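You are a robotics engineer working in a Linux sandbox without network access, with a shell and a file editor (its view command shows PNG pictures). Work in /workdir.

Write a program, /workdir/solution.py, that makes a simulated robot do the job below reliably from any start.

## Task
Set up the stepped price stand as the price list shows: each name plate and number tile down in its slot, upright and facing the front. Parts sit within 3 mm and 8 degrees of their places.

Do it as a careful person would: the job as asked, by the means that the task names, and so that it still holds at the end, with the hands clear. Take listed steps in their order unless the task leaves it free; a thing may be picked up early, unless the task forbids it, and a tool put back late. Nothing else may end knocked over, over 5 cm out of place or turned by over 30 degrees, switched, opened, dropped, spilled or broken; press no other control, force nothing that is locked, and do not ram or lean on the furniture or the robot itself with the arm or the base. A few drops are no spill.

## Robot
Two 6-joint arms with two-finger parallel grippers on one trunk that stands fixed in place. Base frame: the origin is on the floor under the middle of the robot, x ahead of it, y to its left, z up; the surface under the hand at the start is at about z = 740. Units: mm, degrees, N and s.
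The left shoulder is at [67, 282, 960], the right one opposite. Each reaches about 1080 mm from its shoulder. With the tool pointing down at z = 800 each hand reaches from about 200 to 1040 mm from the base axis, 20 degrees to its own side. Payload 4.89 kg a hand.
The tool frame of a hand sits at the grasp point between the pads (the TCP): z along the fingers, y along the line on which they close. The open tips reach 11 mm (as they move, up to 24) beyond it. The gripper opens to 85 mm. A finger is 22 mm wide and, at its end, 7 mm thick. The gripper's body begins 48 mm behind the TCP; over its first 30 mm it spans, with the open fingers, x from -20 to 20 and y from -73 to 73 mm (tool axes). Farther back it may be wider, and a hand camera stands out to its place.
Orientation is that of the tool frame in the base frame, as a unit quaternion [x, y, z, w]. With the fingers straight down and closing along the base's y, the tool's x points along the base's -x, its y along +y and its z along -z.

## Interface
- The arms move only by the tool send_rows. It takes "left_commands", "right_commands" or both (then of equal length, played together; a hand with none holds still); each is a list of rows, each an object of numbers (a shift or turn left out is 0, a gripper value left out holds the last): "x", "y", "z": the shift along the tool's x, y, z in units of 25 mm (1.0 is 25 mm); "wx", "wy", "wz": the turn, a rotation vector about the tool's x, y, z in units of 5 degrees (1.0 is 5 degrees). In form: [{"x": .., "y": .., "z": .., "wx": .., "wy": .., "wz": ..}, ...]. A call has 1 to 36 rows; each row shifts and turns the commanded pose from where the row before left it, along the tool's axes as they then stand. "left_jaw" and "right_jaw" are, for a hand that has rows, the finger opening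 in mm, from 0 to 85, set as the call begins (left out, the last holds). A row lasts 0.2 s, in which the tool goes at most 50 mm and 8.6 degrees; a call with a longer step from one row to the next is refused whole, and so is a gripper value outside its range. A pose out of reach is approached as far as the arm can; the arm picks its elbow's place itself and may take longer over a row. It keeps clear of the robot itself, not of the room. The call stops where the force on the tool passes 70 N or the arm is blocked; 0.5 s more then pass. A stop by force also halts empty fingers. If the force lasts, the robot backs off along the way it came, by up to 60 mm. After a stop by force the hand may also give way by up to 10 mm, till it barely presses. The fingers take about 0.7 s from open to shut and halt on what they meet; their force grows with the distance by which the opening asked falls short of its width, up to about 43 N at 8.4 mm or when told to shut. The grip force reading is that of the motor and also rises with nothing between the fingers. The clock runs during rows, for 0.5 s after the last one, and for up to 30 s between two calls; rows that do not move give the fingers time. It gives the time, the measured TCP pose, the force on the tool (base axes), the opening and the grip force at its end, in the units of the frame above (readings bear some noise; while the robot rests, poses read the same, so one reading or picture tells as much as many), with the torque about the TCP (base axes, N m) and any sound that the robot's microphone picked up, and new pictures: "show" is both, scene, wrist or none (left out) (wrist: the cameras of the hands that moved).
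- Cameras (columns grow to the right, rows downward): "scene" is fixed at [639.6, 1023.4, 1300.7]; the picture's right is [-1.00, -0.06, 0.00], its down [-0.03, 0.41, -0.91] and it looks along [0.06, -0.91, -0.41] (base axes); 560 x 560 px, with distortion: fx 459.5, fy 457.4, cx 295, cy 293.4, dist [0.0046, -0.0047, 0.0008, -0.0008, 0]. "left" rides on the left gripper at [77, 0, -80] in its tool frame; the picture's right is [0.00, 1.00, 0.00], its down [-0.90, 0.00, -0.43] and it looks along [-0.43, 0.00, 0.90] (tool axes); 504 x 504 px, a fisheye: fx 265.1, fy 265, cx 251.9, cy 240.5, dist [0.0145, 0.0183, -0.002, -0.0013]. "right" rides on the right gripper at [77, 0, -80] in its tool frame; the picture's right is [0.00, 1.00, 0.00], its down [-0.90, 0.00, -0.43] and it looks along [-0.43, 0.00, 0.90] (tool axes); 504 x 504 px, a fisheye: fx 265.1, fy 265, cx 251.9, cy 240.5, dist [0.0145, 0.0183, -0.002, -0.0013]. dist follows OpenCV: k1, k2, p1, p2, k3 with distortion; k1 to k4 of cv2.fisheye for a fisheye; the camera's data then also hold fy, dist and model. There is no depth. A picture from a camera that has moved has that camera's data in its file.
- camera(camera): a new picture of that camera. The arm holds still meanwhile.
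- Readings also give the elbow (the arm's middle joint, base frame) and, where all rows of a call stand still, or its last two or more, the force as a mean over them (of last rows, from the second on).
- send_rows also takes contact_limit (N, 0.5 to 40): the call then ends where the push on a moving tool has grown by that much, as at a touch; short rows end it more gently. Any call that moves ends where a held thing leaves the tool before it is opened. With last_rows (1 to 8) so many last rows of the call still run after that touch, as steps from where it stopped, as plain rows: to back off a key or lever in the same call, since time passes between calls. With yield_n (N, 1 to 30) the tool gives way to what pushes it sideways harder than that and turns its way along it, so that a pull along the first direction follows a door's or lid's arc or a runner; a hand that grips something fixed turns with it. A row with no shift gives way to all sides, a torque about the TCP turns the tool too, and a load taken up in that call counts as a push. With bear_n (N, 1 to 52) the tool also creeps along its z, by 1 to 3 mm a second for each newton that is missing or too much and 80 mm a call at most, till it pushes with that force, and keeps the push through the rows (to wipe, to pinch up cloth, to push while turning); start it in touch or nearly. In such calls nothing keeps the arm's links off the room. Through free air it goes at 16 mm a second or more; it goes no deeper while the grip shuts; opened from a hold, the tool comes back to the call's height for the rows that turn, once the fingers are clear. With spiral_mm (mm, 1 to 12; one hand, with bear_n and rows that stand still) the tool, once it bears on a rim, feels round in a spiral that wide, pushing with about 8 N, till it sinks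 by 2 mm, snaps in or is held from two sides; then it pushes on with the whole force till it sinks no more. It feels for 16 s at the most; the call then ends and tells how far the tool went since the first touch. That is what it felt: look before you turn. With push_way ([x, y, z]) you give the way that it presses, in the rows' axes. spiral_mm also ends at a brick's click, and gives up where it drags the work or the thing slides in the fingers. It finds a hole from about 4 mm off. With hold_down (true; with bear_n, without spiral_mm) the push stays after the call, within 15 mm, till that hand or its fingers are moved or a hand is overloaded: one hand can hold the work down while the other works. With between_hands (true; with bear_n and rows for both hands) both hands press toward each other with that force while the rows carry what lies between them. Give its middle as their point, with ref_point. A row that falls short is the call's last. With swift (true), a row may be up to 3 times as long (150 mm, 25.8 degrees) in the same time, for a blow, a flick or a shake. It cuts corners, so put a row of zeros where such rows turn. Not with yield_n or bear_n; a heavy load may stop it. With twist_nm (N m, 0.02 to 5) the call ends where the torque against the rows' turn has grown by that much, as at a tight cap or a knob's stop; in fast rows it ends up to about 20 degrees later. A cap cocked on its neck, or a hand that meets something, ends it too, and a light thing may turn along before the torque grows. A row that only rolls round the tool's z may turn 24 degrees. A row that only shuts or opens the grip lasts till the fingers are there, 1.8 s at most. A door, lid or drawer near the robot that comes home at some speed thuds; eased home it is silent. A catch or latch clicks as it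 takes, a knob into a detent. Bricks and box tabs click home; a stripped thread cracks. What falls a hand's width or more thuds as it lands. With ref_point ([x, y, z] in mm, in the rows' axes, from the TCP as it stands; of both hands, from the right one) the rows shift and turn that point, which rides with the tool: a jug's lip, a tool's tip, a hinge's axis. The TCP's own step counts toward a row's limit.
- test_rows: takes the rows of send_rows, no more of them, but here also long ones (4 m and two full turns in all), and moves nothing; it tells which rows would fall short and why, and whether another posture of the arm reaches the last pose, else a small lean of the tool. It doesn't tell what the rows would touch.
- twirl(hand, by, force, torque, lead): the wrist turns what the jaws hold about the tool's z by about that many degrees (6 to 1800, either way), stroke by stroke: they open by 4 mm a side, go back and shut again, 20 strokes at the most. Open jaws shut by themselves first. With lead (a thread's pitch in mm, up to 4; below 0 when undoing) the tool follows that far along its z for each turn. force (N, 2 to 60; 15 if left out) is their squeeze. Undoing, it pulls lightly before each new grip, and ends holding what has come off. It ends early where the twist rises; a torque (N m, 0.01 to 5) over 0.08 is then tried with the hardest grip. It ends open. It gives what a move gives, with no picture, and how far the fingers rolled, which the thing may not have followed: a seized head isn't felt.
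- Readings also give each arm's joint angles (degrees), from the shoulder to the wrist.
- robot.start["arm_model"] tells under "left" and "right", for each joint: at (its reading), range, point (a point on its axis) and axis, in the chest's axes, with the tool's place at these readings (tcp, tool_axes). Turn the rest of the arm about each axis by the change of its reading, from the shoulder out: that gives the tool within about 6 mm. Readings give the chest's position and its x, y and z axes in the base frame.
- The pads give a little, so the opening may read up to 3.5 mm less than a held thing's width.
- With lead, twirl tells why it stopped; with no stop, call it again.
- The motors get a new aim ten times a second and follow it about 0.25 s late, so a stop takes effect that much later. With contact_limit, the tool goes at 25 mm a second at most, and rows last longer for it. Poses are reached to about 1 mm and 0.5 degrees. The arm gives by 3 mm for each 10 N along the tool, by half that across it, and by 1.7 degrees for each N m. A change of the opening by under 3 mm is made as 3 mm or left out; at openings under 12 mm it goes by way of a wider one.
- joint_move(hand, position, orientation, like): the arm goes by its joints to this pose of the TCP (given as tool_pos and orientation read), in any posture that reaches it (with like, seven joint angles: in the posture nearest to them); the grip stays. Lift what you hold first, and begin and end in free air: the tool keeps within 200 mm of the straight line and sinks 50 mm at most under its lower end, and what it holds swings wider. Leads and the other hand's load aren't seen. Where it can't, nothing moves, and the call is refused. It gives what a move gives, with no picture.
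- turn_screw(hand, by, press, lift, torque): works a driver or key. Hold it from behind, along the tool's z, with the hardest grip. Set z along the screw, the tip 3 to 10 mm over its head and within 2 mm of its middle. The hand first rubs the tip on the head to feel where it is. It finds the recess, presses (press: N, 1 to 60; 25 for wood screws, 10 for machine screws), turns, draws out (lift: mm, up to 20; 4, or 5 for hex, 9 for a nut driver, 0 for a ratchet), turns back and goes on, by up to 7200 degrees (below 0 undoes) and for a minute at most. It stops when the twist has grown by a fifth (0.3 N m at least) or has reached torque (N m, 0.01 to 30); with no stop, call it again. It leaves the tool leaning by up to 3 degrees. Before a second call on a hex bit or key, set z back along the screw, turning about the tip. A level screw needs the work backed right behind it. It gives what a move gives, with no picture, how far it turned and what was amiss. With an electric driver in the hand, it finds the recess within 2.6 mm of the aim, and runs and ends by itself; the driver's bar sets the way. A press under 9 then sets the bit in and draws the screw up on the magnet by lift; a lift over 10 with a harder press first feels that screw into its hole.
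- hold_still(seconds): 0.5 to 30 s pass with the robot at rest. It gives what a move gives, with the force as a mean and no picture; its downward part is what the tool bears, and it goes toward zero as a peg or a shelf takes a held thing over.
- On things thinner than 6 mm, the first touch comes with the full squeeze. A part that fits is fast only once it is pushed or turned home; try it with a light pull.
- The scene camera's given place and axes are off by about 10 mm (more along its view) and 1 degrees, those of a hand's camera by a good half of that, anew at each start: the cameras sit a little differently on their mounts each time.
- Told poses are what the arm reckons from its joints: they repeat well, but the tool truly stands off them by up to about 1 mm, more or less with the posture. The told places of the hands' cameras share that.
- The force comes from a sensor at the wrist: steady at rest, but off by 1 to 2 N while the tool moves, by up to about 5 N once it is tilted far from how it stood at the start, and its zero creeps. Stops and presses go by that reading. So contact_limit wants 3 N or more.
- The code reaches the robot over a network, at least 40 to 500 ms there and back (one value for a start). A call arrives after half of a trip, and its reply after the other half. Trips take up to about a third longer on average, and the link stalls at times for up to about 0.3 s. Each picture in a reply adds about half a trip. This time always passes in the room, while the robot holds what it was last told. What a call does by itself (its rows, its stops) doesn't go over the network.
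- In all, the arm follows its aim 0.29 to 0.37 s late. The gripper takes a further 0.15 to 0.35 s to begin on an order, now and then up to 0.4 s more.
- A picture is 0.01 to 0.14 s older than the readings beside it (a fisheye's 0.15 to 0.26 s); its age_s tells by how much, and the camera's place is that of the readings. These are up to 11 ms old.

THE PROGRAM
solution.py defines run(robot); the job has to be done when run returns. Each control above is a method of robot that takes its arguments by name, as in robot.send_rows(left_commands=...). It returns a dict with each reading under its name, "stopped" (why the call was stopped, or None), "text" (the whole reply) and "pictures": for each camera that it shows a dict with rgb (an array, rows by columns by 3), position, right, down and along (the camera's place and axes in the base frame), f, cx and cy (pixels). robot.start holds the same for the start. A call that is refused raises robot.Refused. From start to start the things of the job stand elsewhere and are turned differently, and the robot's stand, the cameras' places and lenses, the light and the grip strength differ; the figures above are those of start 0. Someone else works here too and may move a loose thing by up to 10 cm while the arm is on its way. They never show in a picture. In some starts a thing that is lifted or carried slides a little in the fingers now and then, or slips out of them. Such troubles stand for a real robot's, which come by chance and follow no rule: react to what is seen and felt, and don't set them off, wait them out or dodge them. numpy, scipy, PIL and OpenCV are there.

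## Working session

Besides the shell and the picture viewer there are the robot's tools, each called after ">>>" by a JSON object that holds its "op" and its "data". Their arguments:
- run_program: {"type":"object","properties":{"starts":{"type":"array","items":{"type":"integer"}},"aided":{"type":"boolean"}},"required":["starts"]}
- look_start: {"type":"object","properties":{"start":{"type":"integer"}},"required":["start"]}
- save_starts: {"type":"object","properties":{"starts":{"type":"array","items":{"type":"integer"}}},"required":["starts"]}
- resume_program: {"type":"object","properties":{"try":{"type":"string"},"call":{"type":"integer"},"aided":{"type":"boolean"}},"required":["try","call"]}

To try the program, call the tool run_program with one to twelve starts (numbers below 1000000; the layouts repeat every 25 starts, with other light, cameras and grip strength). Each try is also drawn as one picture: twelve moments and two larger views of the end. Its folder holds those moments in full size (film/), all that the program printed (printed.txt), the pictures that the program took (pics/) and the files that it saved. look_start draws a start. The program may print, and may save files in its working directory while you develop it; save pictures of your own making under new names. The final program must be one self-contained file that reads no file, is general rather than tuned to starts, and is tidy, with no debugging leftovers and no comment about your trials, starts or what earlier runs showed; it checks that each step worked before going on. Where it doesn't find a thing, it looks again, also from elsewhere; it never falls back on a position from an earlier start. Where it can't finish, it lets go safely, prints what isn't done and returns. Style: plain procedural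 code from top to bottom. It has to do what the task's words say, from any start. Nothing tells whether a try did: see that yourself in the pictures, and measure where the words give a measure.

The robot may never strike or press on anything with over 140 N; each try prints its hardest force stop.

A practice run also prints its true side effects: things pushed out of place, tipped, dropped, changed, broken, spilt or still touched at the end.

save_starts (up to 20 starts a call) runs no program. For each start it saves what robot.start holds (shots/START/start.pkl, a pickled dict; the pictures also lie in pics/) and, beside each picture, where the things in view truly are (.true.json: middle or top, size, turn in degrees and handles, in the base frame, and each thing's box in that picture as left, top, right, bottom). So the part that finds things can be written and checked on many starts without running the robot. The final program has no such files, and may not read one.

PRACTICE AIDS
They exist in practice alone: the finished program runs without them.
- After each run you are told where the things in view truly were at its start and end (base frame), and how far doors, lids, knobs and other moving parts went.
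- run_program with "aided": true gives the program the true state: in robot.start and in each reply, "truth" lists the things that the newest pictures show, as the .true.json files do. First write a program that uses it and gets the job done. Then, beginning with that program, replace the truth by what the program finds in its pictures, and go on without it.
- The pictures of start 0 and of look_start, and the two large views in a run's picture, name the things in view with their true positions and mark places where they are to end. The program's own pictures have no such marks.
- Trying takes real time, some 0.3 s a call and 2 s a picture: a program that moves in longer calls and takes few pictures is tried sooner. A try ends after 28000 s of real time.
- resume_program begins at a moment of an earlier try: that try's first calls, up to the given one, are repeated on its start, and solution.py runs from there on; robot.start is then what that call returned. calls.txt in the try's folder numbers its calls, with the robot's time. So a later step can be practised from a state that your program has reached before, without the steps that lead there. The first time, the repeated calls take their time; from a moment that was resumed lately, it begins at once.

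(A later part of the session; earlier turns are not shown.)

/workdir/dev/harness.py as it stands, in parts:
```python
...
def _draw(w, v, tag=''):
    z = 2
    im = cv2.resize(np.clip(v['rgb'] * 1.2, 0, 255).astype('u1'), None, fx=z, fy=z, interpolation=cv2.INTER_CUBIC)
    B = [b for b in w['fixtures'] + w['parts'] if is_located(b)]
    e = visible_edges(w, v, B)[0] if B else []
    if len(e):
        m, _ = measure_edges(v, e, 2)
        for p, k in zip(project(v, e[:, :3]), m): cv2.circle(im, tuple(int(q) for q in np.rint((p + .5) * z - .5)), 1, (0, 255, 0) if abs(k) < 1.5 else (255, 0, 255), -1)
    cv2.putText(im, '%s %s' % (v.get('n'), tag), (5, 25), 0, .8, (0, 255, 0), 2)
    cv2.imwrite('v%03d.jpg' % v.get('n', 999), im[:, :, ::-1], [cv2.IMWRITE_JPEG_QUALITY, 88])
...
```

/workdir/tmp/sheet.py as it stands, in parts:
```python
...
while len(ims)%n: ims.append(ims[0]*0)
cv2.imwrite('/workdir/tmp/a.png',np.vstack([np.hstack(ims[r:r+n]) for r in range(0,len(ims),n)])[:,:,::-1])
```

>>> {"op": "run_program", "data": {"starts": [3,4,9,24], "aided": true}}

```text
start 3: the program ran to its end; ended at 105 s after 36 calls; force stops 0; side effects: none; picture: runs/009_start3/film.png
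truly, at the start (base frame, mm): stepped price stand middle [800.0, -29.0, 809.0], turned -131.0 degrees; kilo name plate middle [862.0, 279.0, 772.0], turned -124.0 degrees; number six tile middle [658.0, -178.0, 772.0], turned -130.0 degrees; number four tile middle [521.0, -202.0, 772.0], turned -130.0 degrees; number nine tile middle [556.0, -300.0, 772.0], turned -130.0 degrees; number zero tile middle [520.0, -62.0, 772.0], turned -130.0 degrees; takeaway name plate middle [1086.0, 288.0, 772.0], turned -124.0 degrees; number one tile middle [418.0, -184.0, 772.0], turned -130.0 degrees; number nine tile middle [522.0, -341.0, 772.0], turned -130.0 degrees; number five tile middle [487.0, -242.0, 772.0], turned -130.0 degrees; number zero tile middle [486.0, -103.0, 772.0], turned -130.0 degrees; burger name plate middle [936.0, 229.0, 772.0], turned -124.0 degrees; number one tile middle [384.0, -225.0, 772.0], turned -130.0 degrees; number three tile middle [555.0, -161.0, 772.0], turned -130.0 degrees; number eight tile middle [590.0, -259.0, 772.0], turned -130.0 degrees; number zero tile middle [452.0, -144.0, 772.0], turned -130.0 degrees
truly, at the end (base frame, mm): stepped price stand middle [800.0, -29.0, 809.0], turned -131.0 degrees; kilo name plate middle [862.0, 279.0, 772.0], turned -124.0 degrees; number six tile middle [658.0, -178.0, 772.0], turned -130.0 degrees; number four tile middle [521.0, -202.0, 772.0], turned -130.0 degrees; number nine tile middle [556.0, -300.0, 772.0], turned -130.0 degrees; number zero tile middle [520.0, -62.0, 772.0], turned -130.0 degrees; takeaway name plate middle [1086.0, 288.0, 772.0], turned -124.0 degrees; number one tile middle [418.0, -184.0, 772.0], turned -130.0 degrees; number nine tile middle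 [522.0, -341.0, 772.0], turned -130.0 degrees; number five tile middle [487.0, -242.0, 772.0], turned -130.0 degrees; number zero tile middle [486.0, -103.0, 772.0], turned -130.0 degrees; burger name plate middle [936.0, 229.0, 772.0], turned -124.0 degrees; number one tile middle [384.0, -225.0, 772.0], turned -130.0 degrees; number three tile middle [555.0, -161.0, 772.0], turned -130.0 degrees; number eight tile middle [590.0, -259.0, 772.0], turned -130.0 degrees; number zero tile middle [452.0, -144.0, 772.0], turned -130.0 degrees
EXC ~^^^^^^^^^^^^^^^^^^^^^^^^^^^^^^^^^^^^^^^^^^^^^^^^^^^^^^^
  File "solution.py", line 1012, in g
    try: r = f(*a, **k)
             ~^^^^^^^^^
  File "solution.py", line 779, in look_at
    raise RuntimeError("no hand gets to a place to look from")
RuntimeError: no hand gets to a place to look from

start 4: the program ran to its end; ended at 144 s after 41 calls; force stops 0; side effects: none; picture: runs/009_start4/film.png
truly, at the start (base frame, mm): stepped price stand middle [491.0, 567.0, 809.0], turned 9.0 degrees; kilo name plate middle [326.0, 821.0, 772.0], turned -94.0 degrees; number six tile middle [536.0, 344.0, 772.0], turned -83.0 degrees; number four tile middle [461.0, 227.0, 772.0], turned -83.0 degrees; number nine tile middle [557.0, 186.0, 772.0], turned -83.0 degrees; number zero tile middle [358.0, 321.0, 772.0], turned -83.0 degrees; takeaway name plate middle [514.0, 943.0, 772.0], turned -94.0 degrees; number one tile middle [378.0, 163.0, 772.0], turned -83.0 degrees; number nine tile middle [564.0, 134.0, 772.0], turned -83.0 degrees; number five tile middle [467.0, 175.0, 772.0], turned -83.0 degrees; number zero tile middle [364.0, 268.0, 772.0], turned -83.0 degrees; burger name plate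 middle [415.0, 815.0, 772.0], turned -94.0 degrees; number one tile middle [385.0, 110.0, 772.0], turned -83.0 degrees; number three tile middle [454.0, 280.0, 772.0], turned -83.0 degrees; number eight tile middle [550.0, 239.0, 772.0], turned -83.0 degrees; number zero tile middle [371.0, 215.0, 772.0], turned -83.0 degrees
truly, at the end (base frame, mm): stepped price stand middle [491.0, 567.0, 809.0], turned 9.0 degrees; kilo name plate middle [326.0, 821.0, 772.0], turned -94.0 degrees; number six tile middle [536.0, 344.0, 772.0], turned -83.0 degrees; number four tile middle [461.0, 227.0, 772.0], turned -83.0 degrees; number nine tile middle [557.0, 186.0, 772.0], turned -83.0 degrees; number zero tile middle [358.0, 321.0, 772.0], turned -83.0 degrees; takeaway name plate middle [514.0, 943.0, 772.0], turned -94.0 degrees; number one tile middle [378.0, 163.0, 772.0], turned -83.0 degrees; number nine tile middle [564.0, 134.0, 772.0], turned -83.0 degrees; number five tile middle [467.0, 175.0, 772.0], turned -83.0 degrees; number zero tile middle [364.0, 268.0, 772.0], turned -83.0 degrees; burger name plate middle [415.0, 815.0, 772.0], turned -94.0 degrees; number one tile middle [385.0, 110.0, 772.0], turned -83.0 degrees; number three tile middle [454.0, 280.0, 772.0], turned -83.0 degrees; number eight tile middle [550.0, 239.0, 772.0], turned -83.0 degrees; number zero tile middle [371.0, 215.0, 772.0], turned -83.0 degrees
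EXC ~^^^^^^^^^^^^^^^^^^^^^^^^^^^^^^^^^^^^^^^^^^^^^^^^^^^^^^^
  File "solution.py", line 1012, in g
    try: r = f(*a, **k)
             ~^^^^^^^^^
  File "solution.py", line 779, in look_at
    raise RuntimeError("no hand gets to a place to look from")
RuntimeError: no hand gets to a place to look from

start 9: the program ran to its end; ended at 125 s after 39 calls; force stops 0; side effects: none; picture: runs/009_start9/film.png
truly, at the start (base frame, mm): stepped price stand middle [868.0, 53.0, 809.0], turned 143.0 degrees; kilo name plate middle [884.0, 369.0, 772.0], turned -138.0 degrees; number six tile middle [665.0, -129.0, 772.0], turned -137.0 degrees; number four tile middle [526.0, -136.0, 772.0], turned -137.0 degrees; number nine tile middle [548.0, -238.0, 772.0], turned -137.0 degrees; number zero tile middle [542.0, 3.0, 772.0], turned -137.0 degrees; takeaway name plate middle [1104.0, 324.0, 772.0], turned -138.0 degrees; number one tile middle [426.0, -106.0, 772.0], turned -137.0 degrees; number nine tile middle [509.0, -274.0, 772.0], turned -137.0 degrees; number five tile middle [487.0, -172.0, 772.0], turned -137.0 degrees; number zero tile middle [504.0, -33.0, 772.0], turned -137.0 degrees; burger name plate middle [944.0, 302.0, 772.0], turned -138.0 degrees; number one tile middle [387.0, -142.0, 772.0], turned -137.0 degrees; number three tile middle [565.0, -99.0, 772.0], turned -137.0 degrees; number eight tile middle [587.0, -201.0, 772.0], turned -137.0 degrees; number zero tile middle [465.0, -70.0, 772.0], turned -137.0 degrees
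truly, at the end (base frame, mm): stepped price stand middle [868.0, 53.0, 809.0], turned 143.0 degrees; kilo name plate middle [884.0, 369.0, 772.0], turned -138.0 degrees; number six tile middle [665.0, -129.0, 772.0], turned -137.0 degrees; number four tile middle [526.0, -136.0, 772.0], turned -137.0 degrees; number nine tile middle [548.0, -238.0, 772.0], turned -137.0 degrees; number zero tile middle [542.0, 3.0, 772.0], turned -137.0 degrees; takeaway name plate middle [1104.0, 324.0, 772.0], turned -138.0 degrees; number one tile middle [426.0, -106.0, 772.0], turned -137.0 degrees; number nine tile middle [509.0, -274.0, 772.0], turned -137.0 degrees; number five tile middle [487.0, -172.0, 772.0], turned -137.0 degrees; number zero tile middle [504.0, -33.0, 772.0], turned -137.0 degrees; burger name plate middle [944.0, 302.0, 772.0], turned -138.0 degrees; number one tile middle [387.0, -142.0, 772.0], turned -137.0 degrees; number three tile middle [565.0, -99.0, 772.0], turned -137.0 degrees; number eight tile middle [587.0, -201.0, 772.0], turned -137.0 degrees; number zero tile middle [465.0, -70.0, 772.0], turned -137.0 degrees
EXC ~^^^^^^^^^^^^^^^^^^^^^^^^^^^^^^^^^^^^^^^^^^^^^^^^^^^^^^^
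  File "solution.py", line 1012, in g
    try: r = f(*a, **k)
             ~^^^^^^^^^
  File "solution.py", line 779, in look_at
    raise RuntimeError("no hand gets to a place to look from")
RuntimeError: no hand gets to a place to look from

start 24: the program ran to its end; ended at 122 s after 35 calls; force stops 0; side effects: none; picture: runs/009_start24/film.png
truly, at the start (base frame, mm): stepped price stand middle [461.0, 550.0, 809.0], turned -94.0 degrees; kilo name plate middle [357.0, 823.0, 772.0], turned -96.0 degrees; number six tile middle [528.0, 342.0, 772.0], turned -88.0 degrees; number four tile middle [441.0, 234.0, 772.0], turned -88.0 degrees; number nine tile middle [532.0, 183.0, 772.0], turned -88.0 degrees; number zero tile middle [348.0, 337.0, 772.0], turned -88.0 degrees; takeaway name plate middle [549.0, 938.0, 772.0], turned -96.0 degrees; number one tile middle [353.0, 178.0, 772.0], turned -88.0 degrees; number nine tile middle [534.0, 130.0, 772.0], turned -88.0 degrees; number five tile middle [443.0, 181.0, 772.0], turned -88.0 degrees; number zero tile middle [350.0, 284.0, 772.0], turned -88.0 degrees; burger name plate middle [446.0, 814.0, 772.0], turned -96.0 degrees; number one tile middle [354.0, 125.0, 772.0], turned -88.0 degrees; number three tile middle [440.0, 287.0, 772.0], turned -88.0 degrees; number eight tile middle [531.0, 236.0, 772.0], turned -88.0 degrees; number zero tile middle [351.0, 231.0, 772.0], turned -88.0 degrees
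truly, at the end (base frame, mm): stepped price stand middle [461.0, 550.0, 809.0], turned -94.0 degrees; kilo name plate middle [357.0, 823.0, 772.0], turned -96.0 degrees; number six tile middle [528.0, 342.0, 772.0], turned -88.0 degrees; number four tile middle [441.0, 234.0, 772.0], turned -88.0 degrees; number nine tile middle [532.0, 183.0, 772.0], turned -88.0 degrees; number zero tile middle [348.0, 337.0, 772.0], turned -88.0 degrees; takeaway name plate middle [549.0, 938.0, 772.0], turned -96.0 degrees; number one tile middle [353.0, 178.0, 772.0], turned -88.0 degrees; number nine tile middle [534.0, 130.0, 772.0], turned -88.0 degrees; number five tile middle [443.0, 181.0, 772.0], turned -88.0 degrees; number zero tile middle [350.0, 284.0, 772.0], turned -88.0 degrees; burger name plate middle [446.0, 814.0, 772.0], turned -96.0 degrees; number one tile middle [354.0, 125.0, 772.0], turned -88.0 degrees; number three tile middle [440.0, 287.0, 772.0], turned -88.0 degrees; number eight tile middle [531.0, 236.0, 772.0], turned -88.0 degrees; number zero tile middle [351.0, 231.0, 772.0], turned -88.0 degrees
EXC ~^^^^^^^^^^^^^^^^^^^^^^^^^^^^^^^^^^^^^^^^^^^^^^^^^^^^^^^
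  File "solution.py", line 1012, in g
    try: r = f(*a, **k)
             ~^^^^^^^^^
  File "solution.py", line 779, in look_at
    raise RuntimeError("no hand gets to a place to look from")
RuntimeError: no hand gets to a place to look from
```

```bash
cd /workdir; grep -v '^ *File\|^ *[~^]' runs/009_start3/log.txt | cut -c1-230 | head -60; for s in 4 9 24; do grep -h 'confidence\|MOUNT' runs/009_start$s/log.txt | sed 's/t=.*//; s/< confidence//' | tr -s ' ' | cut -c1-260 | tr '\n' ';'; echo; done
```

```text
TRUTH [('stepped pric', [800.0, -29.0, 809.0], -131.0), ('number four ', [521.0, -202.0, 772.0], -130.0), ('burger name ', [936.0, 229.0, 772.0], -124.0)]
< make_world <<run_path>._Rec object at 0x7f899daabcb0>  =   t=0 cpu=0.1
> locate  [viewNone,viewNone,view3,view5] price list [500   0] 1000 arr(24,) 
  < look_at  arr(636, 3) [-111.52   44.3   420.  ] lowest=1070.00 = view7 left stray [ 2.  0. -2.] lean 30 t=25 cpu=0.1
  < confidence  [view7] price list  = 0.95  t=25 cpu=0.0
  < confidence  [view7] price list  = 0.30  t=25 cpu=0.0
  < confidence  [view7] price list  = 0.00  t=25 cpu=0.0
  < confidence  [view7] price list  = 0.00  t=25 cpu=0.0
  < confidence  [view7] price list  = 0.00  t=25 cpu=0.0
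  < confidence  [view7] price list  = 0.00  t=25 cpu=0.0
< locate = True price list [ 750.  -289.3  740.  -134.5] t=25 cpu=2.1
> locate  [viewNone,viewNone,view3,view5,view7] tile rack [500   0] 1000 arr(24,) 
  < look_at  arr(414, 3) [-111.52   44.32  420.  ] lowest=1070.00 = view9 left stray [ 1. -0. -2.] lean 17 t=32 cpu=0.1
  < confidence  [view9] tile rack  = 0.94  t=32 cpu=0.0
  < confidence  [view9] tile rack  = 0.94  t=32 cpu=0.0
  < confidence  [view9] tile rack  = 0.07  t=32 cpu=0.0
  < confidence  [view9] tile rack  = 0.07  t=32 cpu=0.0
  < confidence  [view9] tile rack  = 0.00  t=32 cpu=0.0
  < confidence  [view9] tile rack  = 0.05  t=32 cpu=0.0
< locate = True price list [ 750.  -289.3  740.  -134.5] | tile rack [ 522.6 -204.5  740.  -130.4] t=32 cpu=2.2
> locate  [viewNone,viewNone,view3,view5,view7,view9] plate rack [500   0] 1000 arr(24,) 
  < look_at  arr(312, 3) [-115.34  -33.13  420.  ] lowest=1070.00 = view11 left stray [-0. -0. -0.] lean 18 t=40 cpu=0.1
  < confidence  [view11] plate rack  = 0.91  t=40 cpu=0.0
  < confidence  [view11] plate rack  = 0.91  t=40 cpu=0.0
  < confidence  [view11] plate rack  = 0.07  t=40 cpu=0.0
  < confidence  [view11] plate rack  = 0.06  t=40 cpu=0.0
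  < confidence  [view11] plate rack  = 0.00  t=40 cpu=0.0
  < confidence  [view11] plate rack  = 0.00  t=40 cpu=0.0
< locate = True price list [ 750.  -289.3  740.  -134.5] | tile rack [ 522.6 -204.5  740.  -130.4] | plate rack [ 977.2  283.8  740.  -124.8] t=40 cpu=2.4
> locate  list7 stand [500   0] 1000 arr(24,) 
  < look_at  arr(787, 3) [-119.88    5.45  420.  ] lowest=1070.00 = view13 left stray [ 0. -1. -0.] lean 17 t=49 cpu=0.1
  < confidence  [view13] stand  = 0.97  t=49 cpu=0.0
  < confidence  [view13] stand  = 0.14  t=49 cpu=0.0
  < confidence  [view13] stand  = 0.09  t=49 cpu=0.0
  < confidence  [view13] stand  = 0.67  t=49 cpu=0.0
  < confidence  [view13] stand  = 0.13  t=49 cpu=0.0
  < confidence  [view13] stand  = 0.18  t=49 cpu=0.0
< locate = True price list [ 750.  -289.3  740.  -134.5] | tile rack [ 522.6 -204.5  740.  -130.4] | plate rack [ 977.2  283.8  740.  -124.8] | stand [ 803.8  -30.3  740.  -131.3] t=49 cpu=4.4
> calibrate  left 
  < look_at  arr(414, 3) [  0.   0. 290.] [left] -140  = view15 left stray [-0. -1. -0.] lean 3 t=54 cpu=0.1
  < look_at  arr(414, 3) [  0.   0. 290.] [left] -50  = view17 left stray [ 1. -0. -0.] lean 12 t=59 cpu=0.1
  < look_at  arr(787, 3) [  0.   0. 290.] [left] -10  = view19 left stray [-32.   4.   2.] lean 19 t=66 cpu=0.1
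  < look_at  arr(414, 3) [  0.   0. 290.] [left] 50  = view21 left stray [-1. -1. -1.] lean 2 t=71 cpu=0.1
  < look_at  arr(414, 3) [  0.   0. 290.] [left] 140  = view23 left stray [-1. -1. -1.] lean 2 t=76 cpu=0.1
  < confidence  [view15,view17,view19,view21,view23] tile rack  = 0.88  t=76 cpu=0.0
< calibrate = None MOUNT [ 0.08  2.68  5.89 -0.04  0.14 -0.41] price list [ 749.7 -288.4  739.9 -134.8] | tile rack [ 520.3 -201.6  739.4 -130. ] | plate rack [ 974.2  283.4  740.1 -124.7] | stand [ 798.6  -29.4  740.5 -131. ] t=7
> read_jobs  
  > read_rack  plate rack 0 
    < look_at  arr(152, 3) [-110.68   76.52  147.97]  = view26 left stray [ 4. -2. -3.] lean 21 t=86 cpu=0.2
    < look_at  arr(152, 3) [-110.68   76.52  147.97]  = view28 left stray [ 4. -2. -2.] lean 23 t=89 cpu=0.1
    < look_at  arr(152, 3) [-110.68   76.52  147.97]  = view30 left stray [ 4. -2. -2.] lean 22 t=92 cpu=0.1
    < confidence  [view26,view28,view30] plate rack 2.50  = 0.59  t=92 cpu=0.0
  < read_rack = None price list [ 749.7 -288.4  739.9 -134.8] | tile rack [ 520.3 -201.6  739.4 -130. ] | plate rack [ 973.8  282.8  738.9 -124.4] | stand [ 798.6  -29.4  740.5 -131. ] t=92 cpu=0.5
  > read_rack  tile rack 0 
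    < look_at  arr(280, 3) [-103.5    86.03  147.94]  = view32 left stray [ 5. -5. -2.] lean 20 t=99 cpu=0.2
    < look_at  arr(280, 3) [-103.5    86.03  147.94]  = view34 left stray [ 5. -4. -2.] lean 20 t=102 cpu=0.2
    < look_at  arr(280, 3) [-103.5    86.03  147.94]  = view36 left stray [ 4. -6. -1.] lean 19 t=105 cpu=0.2
    < confidence  [view32,view34,view36] tile rack 2.50  = 0.82  t=105 cpu=0.0
  < read_rack = None price list [ 749.7 -288.4  739.9 -134.8] | tile rack [ 520.  -201.9  739.5 -130.1] | plate rack [ 973.8  282.8  738.9 -124.4] | stand [ 798.6  -29.4  740.5 -131. ] t=105 cpu=0.7
  > read_list  0 
 [view7] price list = 0.95 ; [view7] price list = 0.24 ; [view7] price list = 0.14 ; [view7] price list = 0.00 ; [view7] price list = 0.00 ; [view7] price list = 0.00 ; [view9] tile rack = 0.91 ; [view9] tile rack = 0.91 ; [view9] tile rack = 0.20 ; [view9] tile rack = 0.05 ; [view9] tile rack = 0.01 ; [view9] tile rack = 0.01 ; [view11] plate rack = 0.79 ; [view11] plate rack = 0.79 ; [view11] plate rack = 0.00 ; [view11] plate rack = 0.06 ; [view11] plate rack = 0.00 ; [view11] plate rack = 0.10 ; [view13] stand = 0.99 ; [view13] stand = 0.03 ; [view13] stand = 0.18 ; [view13] stand = 0.02 ; [view13] stand = 0.07 ; [view13] stand = 0.02 ; [view16,view18,view20,view22,view24] plate rack = 0.76 ;< calibrate = None MOUNT [-1.83 6.85 3.56 -0.04 0.1 -0.3 ] price list [655.2 213.7 739.7 -92.4] | tile rack [461.2 217.9 739.9 -82.6] | plate rack [419.3 882.2 740. -93.7] | stand [490.2 566.5 740.5 9.1] ; [view26,view28,view30] plate rack 2.50 = 0.61 ; [view33,view35,view37] tile rack 2.50 = 0.25 ; [view41] tile rack = 0.91 ; [view41] tile rack = 0.05 ; [view41] tile rack = 0.00 ; [view41] tile rack = 0.04 ; [view41] tile rack = 0.02 ; [view41] tile rack = 0.13 ;
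 [view7] price list = 0.94 ; [view7] price list = 0.24 ; [view7] price list = 0.32 ; [view7] price list = 0.31 ; [view7] price list = 0.00 ; [view7] price list = 0.00 ; [view9] tile rack = 0.97 ; [view9] tile rack = 0.97 ; [view9] tile rack = 0.05 ; [view9] tile rack = 0.05 ; [view9] tile rack = 0.06 ; [view9] tile rack = 0.06 ; [view11] plate rack = 1.00 ; [view11] plate rack = 1.00 ; [view11] plate rack = 0.10 ; [view11] plate rack = 0.10 ; [view11] plate rack = 0.00 ; [view11] plate rack = 0.00 ; [view13] stand = 0.58 ; [view13] stand = 0.98 ; [view13] stand = 0.09 ; [view13] stand = 0.11 ; [view13] stand = 0.10 ; [view13] stand = 0.06 ; [view15,view17,view19,view21,view23] tile rack = 0.86 ;< calibrate = None MOUNT [ 4.28 -3.5 11.76 -0.29 0.16 0.31] price list [ 660.3 -268. 740.8 -140.9] | tile rack [ 526. -135.8 739.5 -137.1] | plate rack [ 993.9 346.8 740.6 -138.3] | stand [868.9 52.9 739.5 143.1] ; [view25,view27,view29] plate rack 2.50 = 0.39 ; [view33] plate rack = 0.97 ; [view33] plate rack = 0.05 ; [view33] plate rack = 0.08 ; [view33] plate rack = 0.00 ; [view33] plate rack = 0.06 ; [view33] plate rack = 0.04 ; [view35,view37,view39] tile rack 2.50 = 0.87 ;
 [view7] price list = 0.95 ; [view7] price list = 0.36 ; [view7] price list = 0.00 ; [view7] price list = 0.00 ; [view7] price list = 0.00 ; [view7] price list = 0.00 ; [view9] tile rack = 0.83 ; [view9] tile rack = 0.86 ; [view9] tile rack = 0.05 ; [view9] tile rack = 0.05 ; [view9] tile rack = 0.05 ; [view9] tile rack = 0.01 ; [view11] plate rack = 0.88 ; [view11] plate rack = 0.88 ; [view11] plate rack = 0.05 ; [view11] plate rack = 0.07 ; [view11] plate rack = 0.00 ; [view11] plate rack = 0.00 ; [view13] stand = 0.93 ; [view13] stand = 0.15 ; [view13] stand = 0.15 ; [view13] stand = 0.10 ; [view13] stand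 = 0.13 ; [view13] stand = 0.12 ; [view15,view17,view19,view21,view23] plate rack = 0.93 ;< calibrate = None MOUNT [ 4.13 4.35 -5.33 -0.21 -0.19 -0.69] price list [675.3 266.2 740.8 -95.3] | tile rack [440.9 234. 739.6 91.6] | plate rack [452.1 881.4 739.4 -95.8] | stand [461.1 550.8 740.1 -93.9] ; [view25,view27,view29] plate rack 2.50 = 0.55 ; [view31,view33,view35] tile rack 2.50 = 0.52 ;
```

```bash
cd /workdir; cat > tmp/vs.py <<'E'
import sys,cv2,numpy as np
# usage: vs.py cols size run:idx,idx ...
n=int(sys.argv[1]);z=int(sys.argv[2]);ims=[]
for a in sys.argv[3:]:
    r,ii=a.split(':')
    for i in ii.split(','):
        im=cv2.imread(f'/workdir/runs/{r}/v{int(i):03d}.jpg')
        if z<0: im=im[504+z//2:504-z//2,504+z//2:504-z//2].copy();cv2.putText(im,r[4:]+' '+i,(4,16),0,.55,(0,255,0),1)
        else: im=cv2.resize(im,(z,z),interpolation=cv2.INTER_AREA)
        ims.append(im)
while len(ims)%n: ims.append(ims[0]*0)
cv2.imwrite('/workdir/tmp/a.png',np.vstack([np.hstack(ims[r:r+n]) for r in range(0,len(ims),n)]))
E
sed -i 's/- .5)), 1, (0, 255, 0) if/- .5)), 1 if abs(k) < 1.5 else 2, (0, 255, 0) if/' dev/harness.py
python3 tmp/vs.py 2 900 009_start4:33,37 009_start9:25,29
```

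```text
(no output)
```

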